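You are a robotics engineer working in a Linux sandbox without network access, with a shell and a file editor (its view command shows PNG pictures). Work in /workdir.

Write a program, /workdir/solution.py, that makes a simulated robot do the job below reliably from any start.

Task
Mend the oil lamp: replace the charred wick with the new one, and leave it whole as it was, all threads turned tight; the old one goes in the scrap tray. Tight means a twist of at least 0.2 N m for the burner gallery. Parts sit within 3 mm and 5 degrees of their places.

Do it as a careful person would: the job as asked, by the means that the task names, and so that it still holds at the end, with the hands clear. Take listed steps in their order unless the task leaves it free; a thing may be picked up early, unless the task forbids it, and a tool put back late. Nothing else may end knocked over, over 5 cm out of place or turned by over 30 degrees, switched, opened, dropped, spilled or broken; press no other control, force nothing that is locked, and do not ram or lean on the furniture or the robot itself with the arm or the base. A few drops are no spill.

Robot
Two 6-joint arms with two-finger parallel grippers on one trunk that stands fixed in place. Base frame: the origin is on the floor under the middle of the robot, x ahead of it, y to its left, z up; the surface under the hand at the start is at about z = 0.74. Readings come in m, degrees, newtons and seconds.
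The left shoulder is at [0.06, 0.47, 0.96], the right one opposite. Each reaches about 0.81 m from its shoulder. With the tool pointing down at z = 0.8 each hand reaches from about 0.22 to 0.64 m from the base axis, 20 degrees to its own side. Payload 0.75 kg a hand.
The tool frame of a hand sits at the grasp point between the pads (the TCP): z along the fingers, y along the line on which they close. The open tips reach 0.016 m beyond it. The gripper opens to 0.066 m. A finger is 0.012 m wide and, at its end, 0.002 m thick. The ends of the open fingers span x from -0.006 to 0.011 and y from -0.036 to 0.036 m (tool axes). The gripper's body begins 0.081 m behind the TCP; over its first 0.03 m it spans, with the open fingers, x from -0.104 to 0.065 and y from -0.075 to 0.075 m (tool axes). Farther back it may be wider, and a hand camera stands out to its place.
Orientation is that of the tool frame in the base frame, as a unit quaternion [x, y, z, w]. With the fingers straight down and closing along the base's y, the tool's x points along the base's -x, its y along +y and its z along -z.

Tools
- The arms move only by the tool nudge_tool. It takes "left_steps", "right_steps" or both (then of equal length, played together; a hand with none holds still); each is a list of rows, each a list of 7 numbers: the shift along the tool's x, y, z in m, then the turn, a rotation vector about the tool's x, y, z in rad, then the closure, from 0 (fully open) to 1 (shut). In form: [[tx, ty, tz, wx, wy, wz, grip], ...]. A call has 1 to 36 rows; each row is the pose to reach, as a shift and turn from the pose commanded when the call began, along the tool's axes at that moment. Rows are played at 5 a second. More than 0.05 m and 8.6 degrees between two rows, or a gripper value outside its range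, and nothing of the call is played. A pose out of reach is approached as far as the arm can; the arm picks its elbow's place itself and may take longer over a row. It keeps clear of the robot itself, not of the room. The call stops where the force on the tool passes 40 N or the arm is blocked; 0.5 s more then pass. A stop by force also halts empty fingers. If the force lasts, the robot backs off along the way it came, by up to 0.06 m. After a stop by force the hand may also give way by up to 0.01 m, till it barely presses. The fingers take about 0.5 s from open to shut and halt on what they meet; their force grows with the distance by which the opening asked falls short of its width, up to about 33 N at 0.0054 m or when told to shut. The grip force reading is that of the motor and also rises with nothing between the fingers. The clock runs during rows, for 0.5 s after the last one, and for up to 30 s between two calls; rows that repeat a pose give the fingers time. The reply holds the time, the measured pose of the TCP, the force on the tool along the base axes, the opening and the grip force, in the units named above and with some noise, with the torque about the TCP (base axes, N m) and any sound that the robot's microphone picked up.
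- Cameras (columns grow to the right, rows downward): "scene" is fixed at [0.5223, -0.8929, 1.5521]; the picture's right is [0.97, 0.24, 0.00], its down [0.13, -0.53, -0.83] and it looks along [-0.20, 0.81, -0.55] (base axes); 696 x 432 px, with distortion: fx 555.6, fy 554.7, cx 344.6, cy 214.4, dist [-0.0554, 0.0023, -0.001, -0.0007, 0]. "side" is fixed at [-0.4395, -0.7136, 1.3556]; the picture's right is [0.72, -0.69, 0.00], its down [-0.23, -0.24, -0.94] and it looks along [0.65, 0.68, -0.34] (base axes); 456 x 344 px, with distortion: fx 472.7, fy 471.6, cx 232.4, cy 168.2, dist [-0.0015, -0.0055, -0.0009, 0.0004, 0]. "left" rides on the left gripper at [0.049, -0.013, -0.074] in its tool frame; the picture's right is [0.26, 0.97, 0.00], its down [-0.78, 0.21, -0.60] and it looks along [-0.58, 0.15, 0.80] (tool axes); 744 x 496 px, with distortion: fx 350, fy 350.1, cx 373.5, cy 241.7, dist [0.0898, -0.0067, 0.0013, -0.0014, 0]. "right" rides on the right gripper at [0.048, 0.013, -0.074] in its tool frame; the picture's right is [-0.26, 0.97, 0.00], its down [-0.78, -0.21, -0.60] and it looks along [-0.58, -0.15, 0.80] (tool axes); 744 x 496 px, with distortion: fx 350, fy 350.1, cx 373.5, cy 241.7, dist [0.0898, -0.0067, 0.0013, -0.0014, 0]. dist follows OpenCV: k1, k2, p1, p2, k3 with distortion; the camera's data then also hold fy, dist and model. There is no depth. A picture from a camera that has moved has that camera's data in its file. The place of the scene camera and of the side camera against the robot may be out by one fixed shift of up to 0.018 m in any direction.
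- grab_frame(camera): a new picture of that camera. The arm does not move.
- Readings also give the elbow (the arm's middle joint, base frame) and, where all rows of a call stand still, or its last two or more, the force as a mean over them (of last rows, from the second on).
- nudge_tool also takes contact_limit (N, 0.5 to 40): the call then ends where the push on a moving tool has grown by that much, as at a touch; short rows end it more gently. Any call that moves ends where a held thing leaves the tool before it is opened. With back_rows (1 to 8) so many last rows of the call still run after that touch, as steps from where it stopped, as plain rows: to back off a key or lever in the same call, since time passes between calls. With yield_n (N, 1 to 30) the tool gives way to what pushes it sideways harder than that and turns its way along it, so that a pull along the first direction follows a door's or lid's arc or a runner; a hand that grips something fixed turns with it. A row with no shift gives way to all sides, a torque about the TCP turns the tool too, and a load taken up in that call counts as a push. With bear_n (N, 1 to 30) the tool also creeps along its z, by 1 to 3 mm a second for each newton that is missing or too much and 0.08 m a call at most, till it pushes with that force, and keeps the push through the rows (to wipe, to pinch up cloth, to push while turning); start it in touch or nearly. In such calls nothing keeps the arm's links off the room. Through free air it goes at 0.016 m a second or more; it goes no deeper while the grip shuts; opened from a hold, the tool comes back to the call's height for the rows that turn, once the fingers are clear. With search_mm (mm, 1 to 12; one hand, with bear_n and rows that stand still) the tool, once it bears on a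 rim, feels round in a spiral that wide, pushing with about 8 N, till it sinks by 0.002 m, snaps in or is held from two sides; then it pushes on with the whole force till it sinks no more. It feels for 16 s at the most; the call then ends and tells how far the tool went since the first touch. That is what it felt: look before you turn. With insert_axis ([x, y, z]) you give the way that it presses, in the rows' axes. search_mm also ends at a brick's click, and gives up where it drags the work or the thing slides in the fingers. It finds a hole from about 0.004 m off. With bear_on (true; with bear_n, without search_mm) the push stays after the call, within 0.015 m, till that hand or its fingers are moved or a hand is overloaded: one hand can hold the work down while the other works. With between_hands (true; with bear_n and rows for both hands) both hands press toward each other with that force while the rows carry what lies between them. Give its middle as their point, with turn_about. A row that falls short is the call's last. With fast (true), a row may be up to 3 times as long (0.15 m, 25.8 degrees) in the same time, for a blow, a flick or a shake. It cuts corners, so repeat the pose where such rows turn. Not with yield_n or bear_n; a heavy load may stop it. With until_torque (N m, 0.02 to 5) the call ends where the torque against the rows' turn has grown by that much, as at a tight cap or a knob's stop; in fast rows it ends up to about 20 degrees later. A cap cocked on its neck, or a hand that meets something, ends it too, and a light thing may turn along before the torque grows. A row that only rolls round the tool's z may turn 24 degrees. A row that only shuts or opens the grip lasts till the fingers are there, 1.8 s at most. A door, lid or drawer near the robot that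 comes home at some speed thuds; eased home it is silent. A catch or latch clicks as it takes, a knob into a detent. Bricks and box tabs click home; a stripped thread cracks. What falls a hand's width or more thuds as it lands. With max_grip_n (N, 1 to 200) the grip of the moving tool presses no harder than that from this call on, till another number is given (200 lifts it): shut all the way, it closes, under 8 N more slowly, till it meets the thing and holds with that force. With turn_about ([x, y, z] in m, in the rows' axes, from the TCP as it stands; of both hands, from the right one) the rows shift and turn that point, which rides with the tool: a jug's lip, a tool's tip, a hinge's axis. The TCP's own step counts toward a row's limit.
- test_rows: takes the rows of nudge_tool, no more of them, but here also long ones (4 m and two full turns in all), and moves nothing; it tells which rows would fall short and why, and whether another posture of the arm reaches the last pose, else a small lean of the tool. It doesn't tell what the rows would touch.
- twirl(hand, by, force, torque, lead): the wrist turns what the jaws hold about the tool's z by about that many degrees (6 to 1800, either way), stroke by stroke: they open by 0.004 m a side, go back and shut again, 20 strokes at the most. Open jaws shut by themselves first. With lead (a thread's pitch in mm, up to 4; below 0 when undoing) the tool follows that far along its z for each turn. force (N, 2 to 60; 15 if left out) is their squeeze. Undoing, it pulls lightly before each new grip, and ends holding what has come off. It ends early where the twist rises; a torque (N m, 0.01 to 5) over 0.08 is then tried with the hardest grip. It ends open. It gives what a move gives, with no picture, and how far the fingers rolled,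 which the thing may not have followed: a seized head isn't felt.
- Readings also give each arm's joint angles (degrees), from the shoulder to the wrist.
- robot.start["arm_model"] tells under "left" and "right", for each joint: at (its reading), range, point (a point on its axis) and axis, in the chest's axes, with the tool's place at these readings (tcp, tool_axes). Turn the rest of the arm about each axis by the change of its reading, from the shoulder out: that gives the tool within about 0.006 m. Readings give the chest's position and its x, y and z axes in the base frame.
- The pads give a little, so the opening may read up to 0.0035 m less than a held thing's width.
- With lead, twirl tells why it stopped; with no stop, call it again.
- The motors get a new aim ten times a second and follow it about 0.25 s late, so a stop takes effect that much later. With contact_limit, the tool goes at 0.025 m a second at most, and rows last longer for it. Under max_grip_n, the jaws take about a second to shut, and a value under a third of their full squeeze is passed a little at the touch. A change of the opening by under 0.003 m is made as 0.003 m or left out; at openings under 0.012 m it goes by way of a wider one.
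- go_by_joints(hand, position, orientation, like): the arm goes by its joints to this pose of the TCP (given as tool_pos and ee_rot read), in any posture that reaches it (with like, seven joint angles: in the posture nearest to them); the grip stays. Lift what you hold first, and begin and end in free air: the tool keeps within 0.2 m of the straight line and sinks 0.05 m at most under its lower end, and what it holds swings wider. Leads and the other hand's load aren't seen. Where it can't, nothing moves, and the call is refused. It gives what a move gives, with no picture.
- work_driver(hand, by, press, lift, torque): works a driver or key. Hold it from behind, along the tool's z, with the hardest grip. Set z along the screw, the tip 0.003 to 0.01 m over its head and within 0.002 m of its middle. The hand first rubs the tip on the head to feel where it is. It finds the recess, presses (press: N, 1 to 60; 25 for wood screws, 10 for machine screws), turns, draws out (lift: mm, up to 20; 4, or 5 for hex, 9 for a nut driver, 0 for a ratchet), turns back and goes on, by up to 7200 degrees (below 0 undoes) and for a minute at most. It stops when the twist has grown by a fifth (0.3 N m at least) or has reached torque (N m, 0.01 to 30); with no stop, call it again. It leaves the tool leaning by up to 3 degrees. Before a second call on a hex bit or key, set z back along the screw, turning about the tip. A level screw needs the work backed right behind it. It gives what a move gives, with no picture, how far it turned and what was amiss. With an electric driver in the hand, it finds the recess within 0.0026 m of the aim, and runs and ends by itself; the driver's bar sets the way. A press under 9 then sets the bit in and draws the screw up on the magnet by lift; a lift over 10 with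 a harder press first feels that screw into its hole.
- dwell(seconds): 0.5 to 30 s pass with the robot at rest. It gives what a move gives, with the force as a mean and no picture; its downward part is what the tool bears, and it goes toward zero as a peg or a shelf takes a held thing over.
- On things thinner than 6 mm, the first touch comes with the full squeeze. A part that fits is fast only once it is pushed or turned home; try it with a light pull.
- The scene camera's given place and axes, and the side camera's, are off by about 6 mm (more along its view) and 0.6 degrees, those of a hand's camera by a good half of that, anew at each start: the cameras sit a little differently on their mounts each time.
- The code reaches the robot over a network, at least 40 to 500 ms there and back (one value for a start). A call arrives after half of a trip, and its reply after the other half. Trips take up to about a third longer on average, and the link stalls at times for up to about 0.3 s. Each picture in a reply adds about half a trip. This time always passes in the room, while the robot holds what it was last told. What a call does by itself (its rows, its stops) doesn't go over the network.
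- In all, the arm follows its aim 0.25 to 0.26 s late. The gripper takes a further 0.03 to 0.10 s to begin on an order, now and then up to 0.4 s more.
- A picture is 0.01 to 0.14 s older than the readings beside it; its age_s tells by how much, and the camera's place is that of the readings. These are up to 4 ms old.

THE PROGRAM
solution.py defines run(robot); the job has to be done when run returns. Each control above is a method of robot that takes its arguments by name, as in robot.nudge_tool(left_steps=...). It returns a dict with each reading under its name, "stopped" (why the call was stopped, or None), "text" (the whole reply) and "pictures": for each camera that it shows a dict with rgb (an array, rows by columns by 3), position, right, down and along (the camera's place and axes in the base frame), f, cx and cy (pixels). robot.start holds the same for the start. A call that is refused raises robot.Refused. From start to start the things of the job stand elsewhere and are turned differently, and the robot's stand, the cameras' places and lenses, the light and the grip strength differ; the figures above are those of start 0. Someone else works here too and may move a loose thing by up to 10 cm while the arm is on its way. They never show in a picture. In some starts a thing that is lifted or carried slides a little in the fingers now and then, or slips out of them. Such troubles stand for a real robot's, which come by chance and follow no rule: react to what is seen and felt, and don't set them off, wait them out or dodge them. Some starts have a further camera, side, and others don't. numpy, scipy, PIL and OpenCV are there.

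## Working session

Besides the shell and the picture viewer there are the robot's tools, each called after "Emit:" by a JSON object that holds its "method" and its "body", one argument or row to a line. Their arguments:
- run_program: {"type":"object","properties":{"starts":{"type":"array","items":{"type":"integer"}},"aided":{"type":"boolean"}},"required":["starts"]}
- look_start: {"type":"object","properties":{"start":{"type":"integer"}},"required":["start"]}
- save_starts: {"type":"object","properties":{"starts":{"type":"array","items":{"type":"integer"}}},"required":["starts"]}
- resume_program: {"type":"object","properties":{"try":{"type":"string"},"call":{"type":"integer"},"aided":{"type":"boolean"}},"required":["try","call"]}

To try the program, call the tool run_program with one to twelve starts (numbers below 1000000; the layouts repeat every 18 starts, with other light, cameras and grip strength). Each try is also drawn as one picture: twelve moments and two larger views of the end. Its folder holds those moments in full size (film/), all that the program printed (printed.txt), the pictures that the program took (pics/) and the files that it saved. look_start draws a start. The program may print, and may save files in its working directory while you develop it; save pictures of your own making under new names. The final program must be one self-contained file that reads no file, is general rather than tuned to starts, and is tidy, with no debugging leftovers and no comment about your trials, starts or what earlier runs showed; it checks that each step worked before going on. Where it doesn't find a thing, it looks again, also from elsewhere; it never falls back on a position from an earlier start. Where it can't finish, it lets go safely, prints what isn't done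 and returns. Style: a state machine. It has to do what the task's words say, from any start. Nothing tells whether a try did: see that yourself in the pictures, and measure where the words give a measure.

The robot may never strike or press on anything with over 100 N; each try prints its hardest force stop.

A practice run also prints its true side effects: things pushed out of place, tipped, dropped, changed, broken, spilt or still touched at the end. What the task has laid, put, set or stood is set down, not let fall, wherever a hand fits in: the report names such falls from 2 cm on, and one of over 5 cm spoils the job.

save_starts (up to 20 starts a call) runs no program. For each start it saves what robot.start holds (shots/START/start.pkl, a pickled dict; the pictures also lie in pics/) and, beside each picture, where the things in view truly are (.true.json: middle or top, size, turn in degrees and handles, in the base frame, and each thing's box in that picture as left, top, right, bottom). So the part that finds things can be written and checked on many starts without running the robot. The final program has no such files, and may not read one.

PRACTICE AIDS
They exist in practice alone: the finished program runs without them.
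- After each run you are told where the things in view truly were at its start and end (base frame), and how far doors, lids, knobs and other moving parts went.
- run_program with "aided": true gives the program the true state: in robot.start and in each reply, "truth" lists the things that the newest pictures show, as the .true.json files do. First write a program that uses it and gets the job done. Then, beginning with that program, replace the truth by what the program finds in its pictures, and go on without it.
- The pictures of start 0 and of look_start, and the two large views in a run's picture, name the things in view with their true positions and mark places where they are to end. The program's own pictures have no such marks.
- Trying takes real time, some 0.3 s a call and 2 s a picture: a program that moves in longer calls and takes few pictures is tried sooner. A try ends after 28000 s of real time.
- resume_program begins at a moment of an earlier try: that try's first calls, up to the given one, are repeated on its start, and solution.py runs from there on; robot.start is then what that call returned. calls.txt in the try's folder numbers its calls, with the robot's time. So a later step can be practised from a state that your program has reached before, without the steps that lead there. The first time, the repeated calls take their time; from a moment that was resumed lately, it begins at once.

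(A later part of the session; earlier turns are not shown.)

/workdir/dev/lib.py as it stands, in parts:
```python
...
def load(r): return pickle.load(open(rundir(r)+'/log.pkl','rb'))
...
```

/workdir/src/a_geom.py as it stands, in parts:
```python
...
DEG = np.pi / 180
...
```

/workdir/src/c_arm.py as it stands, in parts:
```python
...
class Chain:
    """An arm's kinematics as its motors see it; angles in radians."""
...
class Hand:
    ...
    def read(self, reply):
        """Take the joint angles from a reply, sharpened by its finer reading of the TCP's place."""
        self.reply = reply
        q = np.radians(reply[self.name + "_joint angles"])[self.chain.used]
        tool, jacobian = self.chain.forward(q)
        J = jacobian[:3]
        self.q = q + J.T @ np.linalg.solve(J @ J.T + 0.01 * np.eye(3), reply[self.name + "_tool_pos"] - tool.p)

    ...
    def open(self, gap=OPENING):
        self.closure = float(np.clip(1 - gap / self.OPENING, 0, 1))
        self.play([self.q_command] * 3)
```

```bash
cd /workdir && for r in 016_start6 016_start8; do echo $r; dev/lg $r | grep -m1 -B16 -A12 '!!' | cut -c1-150; done; echo; dev/lg 016_start14 | awk '/== tighten/,/== choose/' | grep -v "cal \|nudge" | cut -c1-140
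```

```text
016_start6
132 284 cal ok mat 32/37 lamp 21/30 sur 3 dlamp [-0.13 0.19] local [-0.05 -0.28 -0.12] lamp-mat [39.04 3.68] n 1 err 
132 284 fit flame spreader q 0.88 d [0.00 -0.37 -0.01] axis [-0.02 -0.02] rel lamp [-27.10 128.75 -0.01] err [-0.10 -1.25 -0.01] tilt 0
132 284 == choose left lean 0 -> mat
132 284 == grasp wick tube left lean 0 -> mat
133 290 go z 164.1 off [0.66 0.95 2.13] 0.35 W [5.93 -7.69 0.50 0.11 0.06 0.04] gap 65.5 
134 290 cal ok mat 130/130 lamp 147/156 sur 3 dlamp [0.32 -0.19] local [-0.19 0.26 -0.08] lamp-mat [39.18 3.44] n 1 err 
134 290 fit wick tube q 0.75 d [0.38 -0.32 -0.08] axis [0.08 0.03] rel lamp [0.38 -0.32 94.92] err [0.38 -0.32 -0.08] tilt 0
136 294 go z 164.6 off [2.47 0.72 2.64] 0.59 W [-4.64 6.06 -0.85 -0.05 -0.03 0.04] gap 51.5 
137 296 go z 162.2 off [-1.14 0.95 0.16] 0.40 W [-1.67 1.60 0.29 -0.10 -0.11 0.02] gap 51.5 
138 298 go z 163.7 off [-0.28 0.35 1.66] 0.12 W [-4.68 6.42 -1.16 -0.09 -0.02 0.02] gap 51.5 
139 299 go z 160.7 off [-0.14 0.66 -1.33] 0.20 W [-2.02 2.93 0.05 -0.11 -0.02 0.01] gap 51.5 
140 301 go z 161.1 off [-0.25 -0.27 0.43] 0.13 W [1.47 -1.51 0.09 0.03 0.04 -0.01] gap 51.5 
141 303 go z 147.0 off [-0.87 -0.07 -1.06] 0.30 W [0.34 -0.75 1.39 0.06 0.02 0.02] gap 51.5 
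142 305 go z 132.2 off [-0.27 1.17 -2.82] 0.31 W [1.12 -1.73 1.71 0.08 0.10 0.02] gap 51.5 
143 307 go z 126.0 off [0.65 0.96 4.05] 0.19 W [0.84 -0.55 1.51 0.07 0.07 0.00] gap 51.5 
143 307 lower -> True
143 307 !! Trouble('the fingers met something beside the wick tube')
144 307 WHERE [('new wick', 333, -87, 772, 0), ('wick tube', 409, 28, 862, 0), ('flame spreader', 382, 158, 768, 0), ('lamp chimney', 454, 292, 822, 0
144 307 == recover wick tube left lean 0 -> mat
145 309 go z 125.7 off [-0.39 0.32 -0.27] 0.16 W [3.40 -3.80 0.20 0.09 0.12 0.03] gap 51.5 
147 313 go z 166.7 off [-0.18 -0.17 1.23] 0.17 W [0.00 0.14 -2.26 -0.09 -0.05 0.01] gap 51.5 
148 315 == search wick tube left lean 0 -> mat
149 318 go z 229.1 off [0.25 -0.55 3.08] 0.17 W [2.51 -3.12 -0.69 0.12 0.08 -0.03] gap 65.5 
150 318 cal ok mat 143/143 lamp 255/283 sur 1 dlamp [0.10 -0.07] local [-0.03 0.18 -0.05] lamp-mat [39.21 3.33] n 1 err 
150 318 fit wick tube q 0.86 d [0.17 -0.03 0.60] axis [0.05 -0.00] rel lamp [0.17 -0.03 95.60] err [0.17 -0.03 0.60] tilt 0
150 318 == choose left lean 0 -> mat
150 318 == grasp wick tube left lean 0 -> mat
151 321 go z 163.1 off [0.39 0.88 1.10] 0.14 W [-4.73 5.84 -0.77 0.09 0.05 0.02] gap 65.5 
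152 321 cal ok mat 131/131 lamp 150/158 sur 1 dlamp [0.10 -0.08] local [0.00 0.24 -0.02] lamp-mat [39.25 3.24] n 1 err 
016_start8
 16 38 == choose left lean 0 -> None
 16 38 == grasp chimney left lean 0 -> mat
 17 44 go z 275.0 off [0.84 -1.26 0.99] 0.32 W [4.97 -4.89 1.72 0.09 0.08 0.01] gap 66.1 
 18 44 cal ok mat 116/137 lamp 83/166 sur 0 dlamp [-0.05 -0.11] local [-0.01 0.02 -0.08] lamp-mat [40.05 0.18] n 1 err 
 18 44 fit chimney q 0.64 d [-0.23 -0.04 0.96] axis [-0.21 0.04] rel lamp [-0.23 -0.04 104.96] err [-0.23 -0.04 0.96] tilt 0
 20 48 go z 261.4 off [-0.25 -0.21 -0.84] 0.09 W [3.84 -3.25 1.69 0.03 0.07 -0.02] gap 56.0 
 21 50 go z 250.0 off [0.14 -0.11 0.58] 0.22 W [1.39 -1.12 2.17 0.04 0.09 0.00] gap 56.0 
 22 52 go z 236.5 off [0.85 -0.03 -0.25] 0.16 W [-0.14 -0.12 0.96 -0.03 0.00 0.02] gap 56.0 
 23 54 go z 225.4 off [-0.52 -0.17 1.41] 0.24 W [1.12 -0.92 2.11 0.06 0.08 0.01] gap 56.0 
 23 54 lower -> False
 24 56 go z 223.2 off [-0.38 -0.12 0.20] 0.02 W [1.02 -0.56 2.12 0.05 0.08 -0.02] gap 56.0 
 25 58 shut gap 37.8 grip 33.1 W [-0.05 -0.61 7.11 0.17 0.10 0.00]
 25 58 == lift chimney left lean 0 -> mat
 26 59 go z 223.0 off [0.04 -0.00 0.20] 0.00 W [2.70 -2.40 4.90 0.16 0.10 0.04] gap 37.8 
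 27 60 go z 224.8 off [-0.99 0.06 -2.26] 0.24 W [-0.57 0.31 -3.30 -0.12 -0.09 -0.01] gap 37.8 
 28 62 go z 222.9 off [-0.32 0.49 -0.16] 0.15 W [0.77 -2.02 5.88 0.25 0.06 0.04] gap 37.8 
 28 62 !! Trouble('the chimney sticks in the lamp')
 29 62 WHERE [('new wick', 360, 25, 772, 0), ('wick tube', 410, 175, 862, 0), ('flame spreader', 410, 175, 882, 0), ('lamp chimney', 411, 176, 926, 0)
 29 62 == recover chimney left lean 0 -> mat
 30 64 go z 223.1 off [0.13 -0.01 0.19] 0.04 W [2.20 -2.10 4.40 0.10 0.10 -0.01] gap 37.8 
 32 68 go z 251.9 off [-1.27 1.44 -0.35] 0.13 W [-0.38 0.39 -2.50 -0.02 -0.06 0.03] gap 51.8 
 33 69 == search chimney left lean 0 -> mat
 34 72 go z 343.0 off [0.17 0.90 -1.01] 0.23 W [0.03 0.48 -2.70 -0.05 -0.06 -0.01] gap 65.8 
 35 72 cal ok mat 148/162 lamp 115/204 sur 1 dlamp [0.02 -0.12] local [0.07 0.07 0.04] lamp-mat [40.08 0.13] n 1 err 
 35 72 fit chimney q 0.69 d [0.88 0.02 0.63] axis [-0.37 0.15] rel lamp [0.88 0.02 104.63] err [-0.12 0.02 0.63] tilt 0
 35 72 == choose left lean 0 -> mat
 35 72 == grasp chimney left lean 0 -> mat
 36 75 go z 275.0 off [0.96 -1.63 0.39] 0.22 W [0.78 -0.82 2.36 0.14 0.03 0.02] gap 65.8 
 37 75 cal ok mat 114/135 lamp 80/165 sur 0 dlamp [-0.12 0.03] local [-0.00 0.03 0.06] lamp-mat [40.02 0.21] n 1 err 

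330 733 == tighten burner gallery left lean 0 -> lamp
331 736 go z 112.1 off [0.17 0.50 0.01] 0.05 W [-2.17 1.25 10.90 0.14 -0.18 -0.03] gap 55.9 push
332 740 twist -139 roll -139.6 z 110.9 W [-0.10 1.50 5.80 -0.34 -0.08 0.05] gap 55.9 {'until_torque': 0.15} True
333 742 go z 110.9 off [-0.03 0.01 0.01] 0.04 W [-2.80 2.50 -4.60 -0.27 -0.15 0.01] gap 55.9 
335 752 twist 280 roll 139.8 z 112.3 W [4.10 -2.70 1.50 0.09 0.15 -0.03] gap 66.0 True
337 754 go z 111.7 off [0.56 -0.55 1.46] 0.09 W [4.49 -3.88 -1.30 0.06 0.03 0.01] gap 66.0 
338 756 shut gap 55.2 grip 33.4 W [4.46 -4.71 -0.02 0.13 0.17 0.00]
339 758 go z 111.7 off [0.04 0.05 -0.07] 0.09 W [2.17 -1.42 9.21 0.15 0.22 -0.02] gap 55.2 push
340 766 twist -280 roll -139.5 z 109.8 W [-1.30 2.00 4.40 -0.69 0.00 0.08] gap 55.2 {'until_torque': 0.15} True
341 768 go z 109.8 off [-0.00 0.01 0.01] 0.07 W [-2.80 2.00 0.10 -0.20 -0.07 0.05] gap 55.2 
343 777 twist 280 roll 139.3 z 109.2 W [-2.50 1.20 -1.20 -0.09 -0.11 -0.01] gap 66.0 True
345 780 shut gap 55.7 grip 32.5 W [-0.55 0.73 -0.13 -0.03 0.08 0.01]
346 782 go z 109.5 off [0.11 0.17 -0.18] 0.17 W [2.88 -2.48 12.84 0.14 0.17 -0.06] gap 55.7 push
347 790 twist -280 roll -139.4 z 107.7 W [-0.30 0.90 3.30 -0.52 -0.11 0.16] gap 55.7 {'until_torque': 0.15} True
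348 792 go z 107.7 off [-0.07 -0.06 -0.00] 0.01 W [0.70 -0.60 0.20 -0.11 -0.03 0.05] gap 55.7 
350 802 twist 279 roll 139.8 z 107.8 W [-1.30 1.60 -0.30 -0.03 -0.05 -0.03] gap 65.8 True
352 804 go z 107.8 off [0.69 0.25 0.35] 0.09 W [1.86 -1.86 0.10 0.10 0.13 -0.05] gap 65.8 
353 806 shut gap 55.7 grip 33.1 W [2.39 -1.66 0.11 0.02 0.20 -0.02]
354 808 go z 107.6 off [0.21 0.20 -0.21] 0.13 W [1.64 -2.25 11.30 0.18 0.17 -0.05] gap 55.7 push
355 810 twist -280 roll 130.5 z 107.7 W [0.40 0.50 2.70 0.02 0.18 -0.23] gap 55.7 {'until_torque': 0.15} False
356 812 go z 107.6 off [-0.04 0.05 -0.16] 0.11 W [2.46 -1.84 13.25 0.06 0.19 -0.18] gap 55.7 push
357 813 twist -2 roll 131.0 z 107.6 W [2.40 -2.40 18.10 0.17 0.17 0.17] gap 55.7 True
358 814 twist -2 roll 129.1 z 107.6 W [1.80 -1.00 16.30 0.06 0.08 0.26] gap 55.7 True
359 815 twist -2 roll 127.3 z 107.6 W [0.30 0.40 14.30 0.03 -0.12 0.28] gap 55.7 True
360 816 twist -2 roll 125.1 z 107.5 W [1.20 -1.70 14.40 0.02 -0.09 0.31] gap 55.7 True
361 818 twist -2 roll 123.4 z 107.5 W [0.90 -0.60 13.40 0.06 -0.12 0.35] gap 55.7 True
362 819 twist -2 roll 121.4 z 107.5 W [1.60 -2.70 14.20 0.07 -0.15 0.33] gap 55.7 True
363 820 twist -2 roll 119.5 z 107.2 W [1.40 -2.10 17.90 0.01 0.09 0.37] gap 55.7 True
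364 822 go z 107.4 off [-0.04 -0.19 0.12] 0.07 W [1.90 0.20 5.30 -0.04 0.15 -0.20] gap 55.7 
366 828 twist -121 roll 0.3 z 107.3 W [0.60 -0.20 -0.30 0.00 0.10 0.06] gap 65.8 True
367 829 go z 107.3 off [-0.22 0.09 0.00] 0.07 W [-1.30 0.60 -0.60 -0.10 -0.09 -0.01] gap 65.8 
369 834 go z 174.8 off [0.24 0.74 -2.31] 0.34 W [1.47 -1.11 -2.27 -0.04 -0.01 -0.02] gap 65.8 
371 836 fit burner gallery q 0.85 d [0.05 -0.18 0.02] axis [0.01 0.00] rel lamp [0.05 -0.18 87.02] err [0.05 -0.18 0.02] tilt 0
371 836 == choose left lean 0 -> lamp
```

```bash
cd /workdir && for r in 014_start0 015_start3 016_start1 016_start4 016_start5 016_start6 016_start8 016_start14; do echo -n "$r: "; dev/lg $r | awk '/==/{st=$4} /fit /{ if (st=="grasp") {for(i=1;i<=NF;i++) if($i=="q"){printf "%s %s, ", $(i-1), $(i+1); break}}}'; echo; done
```

```text
014_start0: chimney 0.69, gallery 0.87, spreader 0.84, tube 0.77, wick 0.61, wick 0.75, tube 0.77, spreader 0.88, gallery 0.78, chimney 0.71, 
015_start3: chimney 0.61, gallery 0.78, spreader 0.77, tube 0.78, wick 0.64, wick 0.82, tube 0.78, spreader 0.81, gallery 0.78, chimney 0.69, 
016_start1: chimney 0.65, gallery 0.91, spreader 0.79, tube 0.73, wick 0.57, wick 0.77, tube 0.79, spreader 0.93, gallery 0.80, chimney 0.74, 
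016_start4: chimney 0.75, gallery 0.75, spreader 0.82, tube 0.76, wick 0.65, wick 0.76, tube 0.07, tube 0.18, tube 0.21, tube 0.00, tube 0.27, tube 0.84, spreader 0.83, gallery 0.74, chimney 0.76, 
016_start5: chimney 0.67, gallery 0.85, spreader 0.76, tube 0.71, wick 0.66, wick 0.84, tube 0.77, spreader 0.81, gallery 0.81, chimney 0.71, 
016_start6: chimney 0.74, gallery 0.86, spreader 0.76, tube 0.75, tube 0.75, wick 0.59, wick 0.72, tube 0.81, spreader 0.86, gallery 0.77, chimney 0.65, 
016_start8: chimney 0.64, chimney 0.67, gallery 0.75, spreader 0.78, tube 0.75, wick 0.62, wick 0.82, tube 0.81, spreader 0.79, gallery 0.73, chimney 0.70, 
016_start14: chimney 0.67, gallery 0.83, spreader 0.82, tube 0.74, wick 0.66, wick 0.72, wick 0.75, tube 0.79, spreader 0.88, gallery 0.75, chimney 0.66, 
```

```bash
cd /workdir && for r in 014_start0 015_start3 016_start1 016_start4 016_start5 016_start6 016_start8 016_start14; do dev/lg $r | grep -B1 "lower -> True" | grep " go " | sed 's/[][]//g' | awk '{printf "%s/%s ", $9, $14}'; echo; done; echo FREE; for r in 014_start0 015_start3 016_start1 016_start4 016_start5 016_start6 016_start8 016_start14; do dev/lg $r | grep -B1 "lower -> False" | grep " go " | sed 's/[][]//g' | awk '{printf "%s/%s ", $9, $14}'; echo; done; echo LIFT;  for r in 014_start0 015_start3 016_start1 016_start4 016_start5 016_start6 016_start8 016_start14; do dev/lg $r | grep -A2 "== lift" | grep " go " | sed 's/[][]//g' | awk 'NR%2==0{printf "%s/%s ", $9, $14}'; echo; done; for r in 014_start0 015_start3 016_start1 016_start4 016_start5 016_start6 016_start8 016_start14; do awk '/== tighten/,/== choose/' runs/$r/log.txt | grep "truth" | tail -2 | cut -c17-; awk '/== tighten/,/== choose/' runs/$r/log.txt | grep -A1 "twist -2 " | grep -v "^--"| sed 's/[][]//g'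 | awk '{for(i=1;i<=NF;i++) if($i=="W") printf "%s ", $(i+6)}'; echo; done
```

```text
1.96/12.83 3.80/10.39 2.22/14.97 1.60/9.68 4.53/3.66 2.08/10.62 4.15/9.93 2.06/11.80 0.30/6.77 4.06/0.88 2.71/8.88 
2.80/10.48 3.98/16.32 1.99/10.75 1.55/8.17 4.23/7.05 1.78/10.12 2.20/7.87 2.56/8.70 5.16/14.79 -0.20/6.53 3.00/14.50 
0.24/7.29 2.19/9.68 2.40/16.25 1.75/10.72 7.09/1.15 2.90/11.43 0.90/7.32 1.79/11.81 0.80/8.04 0.57/6.51 2.86/12.52 
2.68/7.47 2.97/8.83 2.31/8.35 1.54/7.06 2.32/7.50 -0.13/8.02 4.09/12.81 2.68/12.47 3.27/11.46 12.91/4.69 -1.51/8.92 
2.13/14.50 0.84/8.49 3.24/14.29 1.10/10.47 7.50/-2.61 2.54/10.66 1.70/10.83 1.11/6.62 2.70/7.03 13.72/8.52 1.36/11.24 4.07/14.51 
2.85/9.90 2.28/8.68 4.44/15.61 4.05/1.51 3.61/13.22 2.51/9.55 2.86/9.65 5.49/6.97 4.21/12.92 1.27/11.59 2.30/7.05 2.81/13.68 5.55/7.70 2.98/9.60 
3.12/13.70 2.23/7.17 2.37/10.74 1.04/7.89 5.07/4.19 2.50/13.05 2.04/6.89 0.83/9.05 1.20/7.52 7.30/1.19 4.06/7.16 
1.84/10.57 2.68/9.43 0.36/6.76 1.44/11.02 5.09/8.48 1.47/12.73 2.22/8.33 2.25/10.33 0.54/7.35 3.19/9.33 13.17/6.21 2.65/14.59 
FREE
1.73/1.80 -1.78/1.33 2.06/1.98 0.09/2.04 0.89/1.88 -0.43/1.68 -0.66/1.92 0.80/1.93 0.01/1.99 -1.31/2.29 0.52/1.50 1.35/2.02 0.95/1.95 -0.75/2.15 -0.47/1.90 0.06/0.89 0.96/2.02 0.89/1.77 0.32/1.71 -0.71/1.33 -0.83/1.39 -1.23/2.32 1.83/0.86 1.43/0.80 0.62/1.23 
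2.02/1.16 -1.01/1.87 -0.55/1.98 0.41/1.44 1.51/1.23 -2.17/1.33 -0.62/1.78 -0.78/0.94 0.92/2.80 -0.30/2.16 0.71/1.83 0.88/2.61 -1.65/1.65 0.13/2.11 0.40/1.76 0.09/2.44 -0.67/1.86 -0.37/1.50 0.47/1.39 -1.02/1.37 -0.34/1.26 -3.02/1.59 -3.61/1.10 -2.11/1.37 -2.53/1.38 
-0.67/1.80 1.72/1.62 -0.64/1.35 -1.06/0.58 -0.12/2.04 0.85/1.42 0.02/0.69 -0.93/1.49 -0.97/1.88 0.08/2.16 -0.34/1.55 -0.47/1.41 0.60/1.48 0.19/1.58 0.13/1.54 -0.45/1.80 -0.61/1.85 0.10/1.52 -0.20/0.59 0.19/1.06 -0.79/1.19 0.72/1.77 -1.69/0.06 -0.43/0.72 0.03/0.79 
-1.31/1.96 -0.31/1.80 -0.51/1.64 -1.13/1.73 0.41/1.82 -0.03/1.40 -1.86/1.16 1.58/1.23 -0.19/1.68 0.14/1.47 1.44/1.68 0.29/1.66 0.94/1.48 0.38/1.55 0.50/1.32 1.32/2.21 0.35/1.72 1.22/1.54 0.57/1.19 -0.31/1.35 -1.81/0.43 -0.04/2.23 
0.80/1.69 1.49/1.68 0.21/1.81 0.20/2.07 -0.89/2.03 0.37/1.49 -1.65/0.41 -0.51/1.82 0.00/2.16 0.11/2.31 -0.61/1.65 1.39/2.28 0.25/1.90 -0.74/1.70 0.19/1.60 -0.27/2.07 -1.51/1.44 -0.25/1.67 0.39/1.20 0.18/1.70 0.11/1.47 0.52/2.32 -1.25/1.11 -1.42/-2.14 
-0.34/1.47 -0.10/1.45 -1.58/0.30 0.72/1.55 -0.41/1.76 -0.47/1.55 -2.69/1.26 -1.65/0.87 1.46/2.04 -0.79/1.41 -1.97/-0.91 -2.39/1.20 -2.61/0.17 -0.08/1.82 2.16/0.45 -2.36/1.33 1.48/2.44 -1.60/1.59 -0.25/0.37 0.53/1.45 -2.23/0.74 -0.83/0.68 0.43/-0.28 -0.35/1.54 1.58/0.95 1.97/0.78 -0.15/1.09 
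1.41/2.11 0.61/1.98 1.44/1.61 0.48/2.04 0.63/1.85 0.11/2.17 -0.41/1.23 0.44/1.99 0.12/2.02 -0.53/1.29 0.12/1.65 0.11/1.71 -0.59/1.31 -0.04/1.28 -1.12/1.29 -0.79/1.64 1.21/-0.25 1.21/-0.35 -1.83/1.44 0.05/1.32 -0.40/1.55 1.07/1.15 0.92/1.65 -1.44/1.99 -0.51/0.90 
1.84/1.75 1.24/1.54 -1.11/1.53 0.90/2.01 -0.81/1.62 -0.94/1.25 -3.87/0.91 -2.23/1.44 0.63/0.91 0.29/1.74 -0.54/1.89 1.07/1.71 2.71/1.48 1.39/1.59 -0.34/1.85 0.86/1.76 1.44/5.83 1.78/1.66 0.27/1.51 0.75/1.08 0.71/1.32 -1.08/0.50 -0.11/1.90 0.17/1.74 0.80/0.19 
LIFT
1.97/-3.73 -1.91/-3.27 1.44/-2.72 0.67/-3.06 2.61/-3.64 -2.12/-3.44 -0.43/-3.39 
1.30/-3.73 0.39/-3.30 -0.86/-3.03 0.78/-3.17 4.23/-3.36 -1.01/-3.53 -1.62/-3.56 
1.51/-3.34 -0.18/-2.76 -0.42/-3.13 1.12/-3.08 2.34/-3.01 -1.41/-3.19 -0.63/-3.10 
0.82/-3.63 0.71/-3.01 2.92/-1.98 -1.85/-2.90 2.39/-3.01 0.00/-2.74 -0.17/-3.28 
-0.39/-2.21 -0.69/-3.19 0.27/-3.61 0.78/-3.00 4.73/-3.38 -0.43/-3.62 -1.24/-3.76 
-1.71/-2.31 1.49/-2.77 2.16/-0.51 1.04/-2.78 1.31/-2.92 -0.50/-3.01 -1.38/-3.04 
-2.26/-3.30 -0.07/-3.65 -1.09/-2.82 -0.39/-3.36 2.00/-2.84 4.48/-3.09 -1.38/-3.26 -0.63/-3.10 
1.00/-3.24 -1.60/-3.12 -0.14/-2.75 -0.49/-2.93 4.70/-1.95 2.63/-2.73 0.51/-3.16 4.18/-2.84 
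 truth [('lamp', 358, 126, 816, -91), ('gallery', 358, 126, 856, 53)]
 truth [('lamp', 358, 127, 816, -90), ('gallery', 358, 127, 856, 35)]
0.19 0.25 0.27 0.31 0.32 0.36 -0.08 
 truth [('lamp', 360, 126, 816, -90), ('gallery', 360, 126, 856, 49)]
 truth [('lamp', 360, 126, 816, -89), ('gallery', 360, 126, 856, 37)]
0.16 0.19 0.21 0.27 0.31 0.32 0.37 -0.06 
 truth [('lamp', 360, 127, 816, -89), ('gallery', 360, 127, 856, 52)]
 truth [('lamp', 359, 127, 816, -90), ('gallery', 359, 127, 856, 34)]
0.18 0.30 0.32 0.31 0.33 0.35 0.40 -0.18 
 truth [('lamp', 459, 127, 816, -90), ('gallery', 459, 127, 856, 40)]
 truth [('lamp', 459, 127, 816, -90), ('gallery', 459, 127, 856, 18)]
0.21 0.14 0.21 0.27 0.30 0.29 0.33 0.33 0.41 -0.28 
 truth [('lamp', 359, 126, 816, -90), ('gallery', 359, 126, 856, 49)]
 truth [('lamp', 358, 127, 816, -89), ('gallery', 358, 127, 856, 35)]
0.08 0.18 0.24 0.29 0.29 0.28 0.36 -0.18 
 truth [('lamp', 408, 30, 816, -89), ('gallery', 408, 30, 856, 53)]
 truth [('lamp', 408, 30, 816, -89), ('gallery', 408, 30, 856, 33)]
0.23 0.19 0.27 0.29 0.32 0.32 0.35 0.40 -0.19 
 truth [('lamp', 407, 179, 816, -90), ('gallery', 407, 179, 856, 40)]
 truth [('lamp', 407, 179, 816, -90), ('gallery', 407, 179, 856, 23)]
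0.18 0.24 0.32 0.32 0.38 -0.29 
 truth [('lamp', 410, 125, 816, -90), ('gallery', 410, 125, 856, 160)]
 truth [('lamp', 410, 126, 816, -90), ('gallery', 410, 126, 856, 140)]
0.17 0.26 0.28 0.31 0.35 0.33 0.37 -0.20 
```

```bash
cd /workdir && dev/lg 016_start4 | awk '/== grasp wick tube left lean 0 -> lamp/{c++} c>=1' | head -40 | cut -c1-160; grep -h "moved\|Someone\|someone" runs/016_start4/*.txt | head
```

```text
207 406 == grasp wick tube left lean 0 -> lamp
208 411 go z 60.6 off [-1.57 -0.07 0.12] 0.29 W [0.84 -0.97 1.41 0.02 0.11 0.03] gap 65.8 
209 411 cal ok mat 22/34 lamp 120/168 sur 1 dlamp [-0.04 -0.08] local [0.03 0.03 0.14] lamp-mat [39.76 0.42] n 1 err 
209 411 fit wick tube q 0.07 d [-2.42 -2.19 0.04] axis [0.04 -0.01] rel lamp [-105.40 131.80 -0.52] err [-75.40 -54.20 -0.52] tilt 0
209 411 fit wick tube q 0.18 d [-0.32 -0.21 -0.10] axis [-0.01 0.00] rel lamp [7.71 124.40 -0.10] err [37.71 -61.60 -0.10] tilt 0
209 411 fit wick tube q 0.21 d [0.41 -1.45 0.09] axis [-0.03 0.04] rel lamp [94.44 74.15 0.09] err [124.44 -111.85 0.09] tilt 0
209 411 fit wick tube q 0.00 d [0.00 0.00 0.00] axis [0.00 0.00] rel lamp [72.03 -5.40 0.00] err [102.03 -191.40 0.00] tilt 0
209 411 fit wick tube q 0.27 d [0.35 -0.58 -0.03] axis [-0.00 -0.00] rel lamp [-42.63 56.03 -0.03] err [-12.63 -129.97 -0.03] tilt 0
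209 411 spot wick tube False False
209 411 == search wick tube left lean 0 -> lamp
210 415 go z 217.3 off [-0.81 -1.82 -2.72] 0.24 W [-0.04 0.23 -2.80 -0.08 -0.11 0.01] gap 65.8 
211 415 cal ok mat 185/197 lamp 200/203 sur 0 dlamp [0.00 -0.04] local [0.04 0.04 0.08] lamp-mat [39.73 0.44] n 1 err 
211 415 fit wick tube q 0.96 d [0.51 -0.15 0.00] axis [-0.03 -0.01] rel lamp [-30.47 186.49 0.00] err [-0.47 0.49 0.00] tilt 0
211 415 fit wick tube q 0.38 d [1.81 -0.23 0.03] axis [-0.03 -0.00] rel lamp [-11.17 187.41 0.03] err [18.83 1.41 0.03] tilt 0
211 415 fit wick tube q 0.29 d [1.96 0.65 0.03] axis [0.00 0.00] rel lamp [-45.02 184.30 0.03] err [-15.02 -1.70 0.03] tilt 0
211 415 fit wick tube q 0.25 d [1.50 1.77 -0.01] axis [-0.01 -0.01] rel lamp [47.52 -94.59 -0.01] err [77.52 -280.59 -0.01] tilt 0
211 415 spot wick tube True [434.51 311.85 752.00]
211 415 == choose left lean 0 -> lamp
211 415 == grasp wick tube left lean 0 -> lamp
212 420 go z 59.4 off [-0.75 -2.02 -1.59] 0.32 W [-0.71 0.19 1.28 0.04 0.09 -0.01] gap 65.8 
213 420 cal ok mat 47/63 lamp 87/113 sur 1 dlamp [-0.01 0.02] local [-0.10 0.02 -0.11] lamp-mat [39.70 0.46] n 1 err 
213 420 fit wick tube q 0.84 d [0.08 -0.06 -0.45] axis [0.03 -0.04] rel lamp [-30.36 186.40 -0.45] err [-0.36 0.40 -0.45] tilt 0
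215 424 go z 60.6 off [0.39 -0.18 0.08] 0.11 W [-1.81 0.58 -1.31 -0.04 -0.09 0.01] gap 50.8 
216 425 go z 49.2 off [0.40 -0.58 -0.06] 0.41 W [1.03 -0.36 1.86 0.05 0.11 0.04] gap 50.8 
217 427 go z 37.6 off [-0.58 -0.87 -0.33] 0.37 W [0.55 -0.03 1.40 0.04 0.12 0.03] gap 50.8 
218 429 go z 26.7 off [0.77 0.44 0.14] 0.16 W [0.30 -0.03 1.47 0.06 0.14 0.02] gap 50.8 
218 429 lower -> False
219 431 shut gap 33.8 grip 19.7 W [1.61 -0.21 5.93 0.03 0.15 -0.01]
219 431 == lift wick tube left lean 0 -> lamp
220 433 go z 41.5 off [0.73 0.01 0.00] 0.45 W [0.65 -0.51 -2.74 -0.02 -0.11 -0.05] gap 33.8 
221 433 cal ok mat 16/29 lamp 0/29 sur 0 dlamp [-0.00 0.00] local [0.02 -0.00 0.04] lamp-mat [39.70 0.45] n 1 err 
221 433 fit wick tube q 0.68 d [0.99 0.19 -0.28] axis [-0.65 -0.07] rel lamp [-28.31 187.06 14.63] in tool [1.94 0.75 27.22] err [-0.31 0.06 -0.37] tilt 0
221 433 fit wick tube q 0.68 d [1.03 0.21 -0.30] axis [-0.71 -0.13] rel lamp [-28.27 187.08 14.61] in tool [1.92 0.80 27.24] err [-0.27 0.08 -0.39] tilt 0
221 433 == insert wick tube left lean 0 -> lamp
222 439 go z 176.3 off [-0.95 1.31 2.04] 0.20 W [0.79 -0.87 1.28 0.09 0.10 0.02] gap 33.8 
223 439 cal ok mat 56/56 lamp 119/129 sur 0 dlamp [-0.02 0.24] local [-0.00 -0.02 0.04] lamp-mat [39.69 0.70] n 1 err 
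223 439 fit wick tube q 0.66 d [-0.00 0.01 -0.03] axis [-0.14 0.07] rel lamp [-0.76 1.41 148.74] in tool [1.94 0.75 27.26] err [0.24 0.41 -0.26] tilt 0
223 439 fit wick tube q 0.66 d [-0.01 0.02 -0.03] axis [-0.12 0.05] rel lamp [-0.77 1.42 148.74] in tool [1.96 0.76 27.25] err [0.23 0.42 -0.26] tilt 0
224 441 go z 168.3 off [-0.30 0.77 -1.28] 0.33 W [-1.57 1.52 0.50 0.04 0.05 0.00] gap 33.8 
225 443 go z 164.7 off [1.22 1.30 1.44] 0.15 W [1.07 -0.70 1.68 0.04 0.06 0.00] gap 33.8 
```

```bash
cd /workdir && dev/lg 016_start4 | grep -B9 -A12 "12.91" | grep -v "cal " | cut -c1-150; echo; dev/lg 016_start14 | grep -B9 -A6 "13.17" | grep -v "cal "| cut -c1-150;  echo; dev/lg 016_start5 | grep -B4 -A8 "7.50\]" | grep -v "cal "| cut -c1-150; echo; dev/lg 016_start1 | grep -B4 -A8 "7.09\]" | grep -v "cal "| cut -c1-150
```

```text
180 362 go z 70.4 off [0.00 -0.23 0.53] 0.03 W [2.19 -3.03 0.73 0.07 0.07 0.01] gap 45.9 
181 364 go z 57.5 off [-0.63 0.63 -0.79] 0.25 W [-0.01 -0.40 1.25 0.09 0.08 -0.02] gap 45.9 
182 366 go z 46.2 off [0.15 0.23 0.09] 0.09 W [1.06 -1.15 1.21 0.13 0.04 0.00] gap 45.9 
183 368 go z 33.9 off [0.20 0.20 -0.03] 0.15 W [0.77 -1.02 1.40 0.11 0.03 0.03] gap 45.9 
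183 368 lower -> False
184 370 shut gap 28.1 grip 20.1 W [1.37 -2.85 8.40 0.29 -0.01 0.05]
184 370 == lift new wick left lean 0 -> lamp
185 372 go z 46.5 off [-0.79 0.11 -2.01] 0.33 W [-0.63 0.94 -2.54 -0.11 -0.03 0.00] gap 28.1 
186 372 fit new wick q 0.70 d [0.82 -0.38 -0.41] axis [0.50 -0.54] rel lamp [-67.45 -112.15 12.91] in tool [1.59 0.44 33.97] err [-0.45 0.85 -0.09] ti
186 372 fit new wick q 0.71 d [0.83 -0.38 -0.75] axis [0.94 -0.87] rel lamp [-67.44 -112.15 12.58] in tool [1.58 0.44 34.30] err [-0.44 0.85 -0.42] ti
186 372 == insert new wick left lean 0 -> lamp
187 377 go z 176.9 off [-0.21 -0.50 -0.06] 0.27 W [1.19 -1.38 1.33 0.08 0.06 0.00] gap 28.1 
188 377 fit new wick q 0.69 d [0.05 -0.03 -0.11] axis [0.03 0.24] rel lamp [-1.05 -0.70 143.03] in tool [1.53 0.45 34.08] err [-1.05 0.30 0.03] tilt 1
188 377 fit new wick q 0.73 d [0.07 -0.03 -0.24] axis [0.23 0.14] rel lamp [-1.04 -0.69 142.90] in tool [1.53 0.46 34.21] err [-1.04 0.31 -0.10] tilt 
189 379 go z 171.8 off [-0.22 -0.09 0.24] 0.05 W [0.87 -0.90 1.71 0.05 0.12 -0.01] gap 28.1 
190 381 go z 164.2 off [-0.68 -0.19 -1.86] 0.21 W [0.05 -0.30 1.16 -0.01 0.01 0.01] gap 28.1 
190 381 lower -> False
191 381 fit new wick q 0.66 d [0.02 -0.02 -0.03] axis [0.22 -0.00] rel lamp [-0.98 0.33 130.15] in tool [1.51 0.45 34.11] err [-0.98 0.33 0.15] tilt 0
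191 381 fit new wick q 0.67 d [0.02 -0.01 -0.07] axis [0.28 -0.06] rel lamp [-0.97 0.34 130.11] in tool [1.51 0.45 34.15] err [-0.97 0.34 0.11] tilt 0
--
377 720 fit chimney q 0.62 d [0.36 -0.00 -0.10] axis [-1.05 0.38] rel lamp [51.25 264.73 18.80] in tool [20.32 0.06 115.41] err [2.25 -0.27 0.80] tilt
377 720 fit chimney q 0.61 d [0.07 -0.09 -0.05] axis [-0.96 0.43] rel lamp [50.96 264.64 18.85] in tool [20.58 -0.08 115.31] err [1.96 -0.36 0.85] til
377 720 == insert chimney left lean 10 -> lamp
378 726 go z 280.0 off [5.87 0.56 1.35] 0.25 W [6.72 -5.74 1.69 0.07 0.06 0.02] gap 38.5 
379 726 fit chimney q 0.64 d [1.63 0.20 -0.16] axis [-0.89 -0.16] rel lamp [6.74 -3.73 162.89] in tool [19.26 1.26 115.76] err [2.74 -0.73 0.89] tilt 
379 726 fit chimney q 0.64 d [1.66 0.14 -0.16] axis [-0.90 -0.14] rel lamp [6.77 -3.79 162.89] in tool [19.19 1.24 115.77] err [2.77 -0.79 0.89] tilt 
380 729 go z 274.0 off [5.12 0.79 3.53] 0.88 W [6.48 -5.79 1.57 0.04 0.11 0.00] gap 38.5 
381 732 go z 264.8 off [3.78 1.04 4.03] 0.91 W [6.69 -5.80 1.45 0.09 0.08 -0.02] gap 38.5 
382 734 go z 264.0 off [2.15 1.06 12.91] 1.77 W [5.78 -4.94 4.69 0.07 0.10 0.00] gap 38.5 
382 734 lower -> True
383 735 go z 269.7 off [4.71 1.26 1.72] 0.37 W [-5.32 4.52 -3.49 -0.08 -0.05 0.00] gap 38.5 
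384 735 fit chimney q 0.62 d [-0.19 0.53 -0.12] axis [-1.87 0.56] rel lamp [11.48 -4.94 152.24] in tool [19.75 1.54 115.79] err [3.48 -1.94 1.24] tilt
384 735 fit chimney q 0.63 d [-0.21 0.54 -0.12] axis [-1.86 0.55] rel lamp [11.46 -4.92 152.24] in tool [19.77 1.54 115.78] err [3.46 -1.92 1.24] tilt
385 738 go z 269.1 off [1.48 1.43 -0.55] 0.42 W [-0.23 0.01 -3.00 -0.03 -0.11 0.01] gap 38.5 
386 740 go z 272.9 off [1.83 0.53 3.23] 0.49 W [-0.45 0.79 -3.59 -0.09 -0.04 -0.03] gap 38.5 
387 741 go z 273.9 off [3.14 0.19 4.20] 0.73 W [6.55 -5.64 1.55 0.06 0.08 0.02] gap 38.5 
388 743 go z 273.6 off [-0.02 0.22 3.90] 0.17 W [2.47 -2.64 -0.98 -0.05 -0.11 0.04] gap 38.5 
389 744 go z 272.7 off [1.46 0.81 2.97] 0.57 W [5.86 -5.21 1.30 0.02 0.10 -0.02] gap 38.5 
390 746 go z 259.7 off [0.04 0.71 -9.95] 1.41 W [-3.24 2.86 -1.83 0.00 -0.01 -0.02] gap 38.4 
391 747 go z 259.3 off [1.91 -0.37 3.61] 0.77 W [5.95 -4.64 1.24 0.07 0.07 -0.04] gap 38.4 

387 868 fit chimney q 0.73 d [0.41 1.28 0.28] axis [-0.30 -0.32] rel lamp [48.90 264.22 19.63] in tool [2.34 1.33 118.31] err [-0.10 1.22 0.63] tilt 0
387 868 fit chimney q 0.73 d [0.42 1.33 0.28] axis [-0.31 -0.34] rel lamp [48.91 264.28 19.63] in tool [2.35 1.38 118.31] err [-0.09 1.28 0.63] tilt 0
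387 868 == insert chimney left lean 0 -> lamp
388 876 go z 279.6 off [4.23 -0.15 -0.26] 0.16 W [6.82 -6.07 1.59 0.07 0.09 -0.03] gap 37.4 
389 876 fit chimney q 0.68 d [0.04 0.15 -0.07] axis [0.08 -0.13] rel lamp [2.43 -3.12 161.36] in tool [2.42 1.47 118.38] err [0.43 0.88 0.36] tilt 0
389 876 fit chimney q 0.67 d [0.04 0.13 -0.07] axis [0.08 -0.12] rel lamp [2.43 -3.14 161.36] in tool [2.40 1.45 118.37] err [0.43 0.86 0.36] tilt 0
390 880 go z 272.3 off [3.99 0.13 1.89] 0.62 W [6.35 -5.39 1.36 0.07 0.08 0.02] gap 37.4 
391 882 go z 265.0 off [1.74 1.01 3.99] 0.86 W [6.00 -5.53 1.70 0.08 0.15 -0.04] gap 37.4 
392 884 go z 264.9 off [0.42 0.65 13.17] 1.93 W [3.60 -2.87 6.21 0.12 0.00 -0.02] gap 37.4 
392 884 lower -> True
393 886 go z 267.6 off [4.89 0.24 -1.29] 0.25 W [-4.87 4.01 -3.21 -0.11 -0.07 -0.01] gap 37.4 
394 886 fit chimney q 0.63 d [-0.32 0.17 -0.06] axis [-1.49 1.12] rel lamp [7.81 -6.60 149.24] in tool [2.76 1.37 118.42] err [2.81 -1.60 1.24] tilt 2
394 886 fit chimney q 0.63 d [-0.40 0.12 -0.05] axis [-1.45 1.14] rel lamp [7.73 -6.65 149.24] in tool [2.78 1.28 118.42] err [2.73 -1.65 1.24] tilt 2
395 890 go z 266.8 off [3.78 0.92 -0.88] 0.50 W [-4.83 4.30 -3.10 -0.04 -0.06 0.00] gap 37.4 

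163 359 go z 42.7 off [1.00 -0.18 0.52] 0.41 W [-3.31 7.31 1.24 0.04 0.07 0.04] gap 27.6 
164 361 go z 38.3 off [-0.46 -0.34 -1.90] 0.41 W [-3.18 7.01 1.57 0.04 0.04 0.05] gap 27.6 
165 363 go z 40.5 off [0.91 -0.28 2.73] 0.13 W [-0.30 1.30 -2.15 0.01 -0.04 0.03] gap 27.6 
166 365 go z 36.9 off [2.28 -1.48 1.54] 0.15 W [-3.28 7.71 1.82 -0.12 0.00 -0.05] gap 27.6 
167 367 go z 40.5 off [2.74 -0.49 7.50] 0.74 W [4.30 -9.77 -2.61 0.10 0.06 0.06] gap 27.6 
167 367 lower -> True
168 368 go z 40.8 off [-0.17 0.08 0.29] 0.07 W [-1.50 2.50 -0.40 -0.07 0.03 -0.01] gap 27.6 
170 372 go z 84.5 off [0.19 -0.56 6.21] 0.10 W [0.20 0.59 -2.62 -0.09 -0.07 -0.08] gap 41.6 
172 374 fit charred wick q 0.68 d [0.27 -0.97 0.22] axis [0.21 -0.07] rel lamp [33.78 -254.59 4.22] err [0.78 0.41 0.22] tilt 0
172 374 == choose left lean 36 -> scrap tray
172 374 == grasp new wick left lean 0 -> lamp
173 378 go z 71.2 off [0.97 0.35 1.20] 0.57 W [0.80 -1.66 1.53 0.13 0.05 0.04] gap 65.5 

159 335 go z 46.1 off [0.99 0.86 3.25] 0.06 W [0.27 -0.13 1.25 0.08 0.08 0.00] gap 27.7 
160 337 go z 45.3 off [0.09 -0.27 1.73] 0.04 W [0.83 -1.10 1.10 0.05 0.06 0.03] gap 27.7 
161 338 go z 43.5 off [0.50 -0.09 2.40] 0.13 W [0.63 -0.67 1.57 0.09 0.04 0.00] gap 27.7 
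162 340 go z 40.3 off [-0.35 -0.23 1.58] 0.05 W [0.45 -0.93 1.08 0.08 0.06 0.01] gap 27.7 
163 342 go z 43.3 off [3.39 -0.48 7.09] 0.90 W [-3.85 6.91 1.15 0.01 0.00 0.00] gap 27.7 
163 342 lower -> True
164 343 go z 44.0 off [0.86 0.26 0.71] 0.20 W [1.30 -1.30 -0.60 -0.08 0.01 0.01] gap 27.7 
166 347 go z 88.3 off [2.07 -0.38 7.13] 0.69 W [0.50 -0.29 -2.42 -0.07 -0.07 -0.02] gap 41.7 
168 348 fit charred wick q 0.58 d [1.93 -0.90 0.23] axis [0.07 -0.11] rel lamp [39.33 -252.71 4.23] err [1.33 0.29 0.23] tilt 0
168 348 == choose left lean 28 -> scrap tray
168 348 == grasp new wick left lean 10 -> lamp
169 352 go z 70.8 off [-2.27 0.53 0.55] 0.31 W [1.01 -1.40 1.27 0.12 0.02 0.01] gap 65.7 
```

```bash
cd /workdir && dev/lg 016_start4 386 420 | grep -v "cal " | cut -c1-135 | uniq -w 14; python3 - <<'E'
exec(open('/workdir/dev/lib.py').read())
S,log,st=load('016_start4'); ch=Chain(st,'left')
for n in range(378,400):
    k,kw,rep=log[n-1]
    if k=='nudge_tool': print(n,np.array(rep['left_joint angles'])[ch.used],np.array(rep['left_tool_pos'])*1e3,len(kw['left_steps']),np.array(kw['left_steps'][-1][:3])*1e3)
S,log,st=load('016_start1'); ch=Chain(st,'left')
for n in range(158,167):
    k,kw,rep=log[n-1]
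    if k=='nudge_tool': print(n,np.array(rep['left_joint angles'])[ch.used],np.array(rep['left_tool_pos'])*1e3,len(kw['left_steps']),np.array(kw['left_steps'][-1][:3])*1e3)
print(np.degrees(ch.limits), ch.points, ch.axes, ch.rest/DEG)
E
```

```text
386 740 go z 272.9 off [1.83 0.53 3.23] 0.49 W [-0.45 0.79 -3.59 -0.09 -0.04 -0.03] gap 38.5 
387 741 go z 273.9 off [3.14 0.19 4.20] 0.73 W [6.55 -5.64 1.55 0.06 0.08 0.02] gap 38.5 
388 743 go z 273.6 off [-0.02 0.22 3.90] 0.17 W [2.47 -2.64 -0.98 -0.05 -0.11 0.04] gap 38.5 
389 744 go z 272.7 off [1.46 0.81 2.97] 0.57 W [5.86 -5.21 1.30 0.02 0.10 -0.02] gap 38.5 
390 746 go z 259.7 off [0.04 0.71 -9.95] 1.41 W [-3.24 2.86 -1.83 0.00 -0.01 -0.02] gap 38.4 
391 747 go z 259.3 off [1.91 -0.37 3.61] 0.77 W [5.95 -4.64 1.24 0.07 0.07 -0.04] gap 38.4 
392 749 go z 249.7 off [3.12 0.01 -2.01] 0.17 W [0.49 -0.67 0.94 0.01 0.02 0.01] gap 38.4 
393 751 go z 250.9 off [2.31 -0.27 3.24] 0.49 W [6.08 -4.94 0.86 0.07 0.05 -0.01] gap 38.4 
394 753 go z 246.4 off [1.39 0.05 2.75] 0.47 W [6.23 -5.23 0.77 0.09 0.01 -0.02] gap 38.4 
395 754 go z 240.2 off [1.59 0.40 0.60] 0.58 W [3.03 -1.96 0.53 0.00 -0.06 -0.03] gap 38.4 
396 756 go z 232.9 off [2.14 -0.47 -2.73] 0.11 W [0.03 0.11 0.30 -0.11 -0.11 -0.01] gap 38.2 
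397 758 go z 234.5 off [0.38 -0.45 2.98] 0.81 W [5.77 -5.30 0.42 0.05 0.12 0.04] gap 38.2 
398 760 go z 224.7 off [0.55 -0.13 -2.88] 0.17 W [1.20 -1.44 1.24 0.04 0.07 0.01] gap 38.2 
399 761 go z 222.0 off [1.55 0.05 -1.51] 0.48 W [1.22 -1.23 8.92 -0.02 -0.11 0.00] gap 38.2 
399 761 lower -> True
400 761 fit chimney q 0.57 d [-0.71 -0.12 0.55] axis [0.30 -0.28] rel lamp [-0.71 1.31 104.95] in tool [20.13 0.99 115.17] err [-0.71 0
401 763 go z 221.9 off [1.39 -0.50 0.08] 0.37 W [2.80 -2.20 0.90 0.03 0.09 0.03] gap 38.2 
403 768 go z 274.5 off [3.22 -1.28 0.49] 0.91 W [-5.33 4.99 -2.77 -0.12 -0.05 0.00] gap 52.4 
405 769 fit chimney q 0.74 d [0.83 -0.54 1.04] axis [-0.11 0.09] rel lamp [0.83 -0.54 105.04] err [0.83 -0.54 1.04] tilt 0
405 769 == choose left lean 10 -> lamp
405 769 == finish chimney left lean 10 -> lamp
407 774 go z 304.8 off [2.58 0.11 0.28] 0.10 W [-6.09 5.35 -3.63 0.00 -0.04 -0.01] gap 66.0 
408 779 go z 316.7 off [-6.89 -7.67 -3.26] 0.52 W [3.00 -1.18 1.20 -0.01 -0.08 0.01] gap 66.0 
378 [40.60 31.50 50.40 -0.80 90.20 -3.80] [  465.80   125.50  1028.90] 23 [ -41.93 -266.06 -143.69]
380 [40.50 31.40 51.90 -0.80 88.10 -3.80] [  468.40   124.30  1022.80] 6 [-2.14  1.75  6.11]
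381 [40.50 30.40 55.30 -0.60 85.80 -3.70] [  466.30   126.50  1013.60] 7 [ 3.87 -0.77  7.05]
382 [40.40 28.90 58.10 -0.50 83.80 -3.70] [  463.80   128.60  1012.70] 7 [ 4.48 -0.84  9.77]
383 [40.40 30.10 55.00 -0.80 85.40 -3.80] [  468.20   126.50  1018.40] 4 [-8.36  1.27  4.10]
385 [40.30 30.10 54.90 -0.20 87.70 -3.80] [  462.20   130.40  1018.00] 4 [  7.43  -0.32 -20.53]
386 [40.40 30.00 54.30 -0.20 87.80 -3.60] [  462.10   128.60  1021.70] 4 [-2.70 -3.60 -2.33]
387 [40.40 29.40 55.20 -0.20 86.80 -3.60] [  462.20   128.20  1022.60] 4 [ 2.27 -0.50  1.02]
388 [40.30 29.30 55.40  0.10 87.50 -4.20] [  460.40   130.50  1022.40] 4 [ 2.38  3.31  0.31]
389 [40.30 29.10 55.90 -0.20 86.60 -4.20] [  461.50   130.10  1021.40] 4 [-0.66 -1.66  1.48]
390 [40.30 30.50 55.90 -0.10 87.30 -3.50] [  460.60   130.90  1008.70] 4 [ 3.27 -0.51 30.47]
391 [40.30 30.30 56.40 -0.10 86.20 -3.50] [  461.80   129.40  1008.20] 4 [ -0.09   1.06 -17.45]
392 [40.30 31.00 56.90 -0.20 85.60 -3.50] [ 463.00  129.00  998.60] 5 [  2.53   1.55  30.29]
393 [40.30 30.50 57.60 -0.10 85.10 -3.50] [ 462.20  129.30  999.80] 4 [ -0.20  -0.60 -22.34]
394 [40.30 30.30 58.90 -0.10 84.10 -3.60] [ 461.70  130.20  995.30] 5 [ 0.61  0.64  3.99]
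395 [40.30 30.20 60.20 -0.20 82.80 -3.50] [ 462.10  130.40  989.10] 5 [ 1.27 -1.79 15.17]
396 [40.30 30.80 60.60 -0.10 82.20 -3.40] [ 461.90  129.50  981.80] 5 [ 1.83 -0.76 19.01]
397 [40.30 29.70 62.10 -0.10 81.10 -3.50] [ 460.60  130.60  983.40] 4 [ -0.74   2.38 -22.25]
398 [40.30 30.40 62.80 -0.10 80.30 -3.50] [ 460.90  130.90  973.60] 5 [ 3.97 -0.31 30.06]
399 [40.30 30.40 63.30 -0.20 79.50 -3.50] [ 461.80  130.40  970.90] 4 [ 0.39 -1.72  3.99]
159 [ 63.40  61.30  43.60 -10.20  45.50  20.90] [ 387.80 -127.50  803.10] 6 [ 9.22 -0.24 14.47]
160 [ 63.40  61.40  43.70 -10.20  45.30  20.90] [ 387.40 -127.60  802.40] 4 [ 0.06  2.14  1.26]
161 [ 63.40  61.50  43.70 -10.20  45.00  20.90] [ 387.60 -127.80  800.60] 4 [ 1.42 -0.03  2.03]
162 [ 63.40  61.60  44.20 -10.30  44.60  20.90] [ 386.90 -127.10  797.30] 5 [ 1.42 -0.03  2.03]
163 [ 63.40  61.80  43.50 -10.20  44.20  21.00] [ 388.30 -130.30  800.50] 4 [-7.73 -1.74 -2.60]
164 [ 63.40  61.80  43.40 -10.20  44.20  21.00] [ 389.00 -131.00  801.20] 2 [-12.07  -1.71 -13.99]
165 [ 63.40  61.80  43.40 -10.30  44.20  21.00] [ 389.00 -131.00  801.40] 3 [ 0.00  0.00  0.00]
166 [63.40 58.50 41.50 -9.30 48.60 20.00] [ 389.50 -132.80  845.70] 8 [-34.49  -2.84 -46.48]
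[[-175.00  175.00]
 [-104.00   70.00]
 [   2.00  178.00]
 [-175.00  175.00]
 [-105.00  126.00]
 [-175.00  175.00]] [[ 0.06  0.47  0.91]
 [ 0.06  0.47  0.96]
 [ 0.09  0.45  1.26]
 [ 0.24  0.33  1.30]
 [ 0.32  0.27  1.32]
 [ 0.32  0.27  1.21]] [[ 0.00  0.00 -1.00]
 [ 0.61  0.79  0.00]
 [ 0.61  0.79  0.00]
 [-0.78  0.60 -0.17]
 [ 0.61  0.79  0.00]
 [ 0.01 -0.01  1.00]] [ 37.64  -4.37  84.44  -0.07 100.52  37.48]
```

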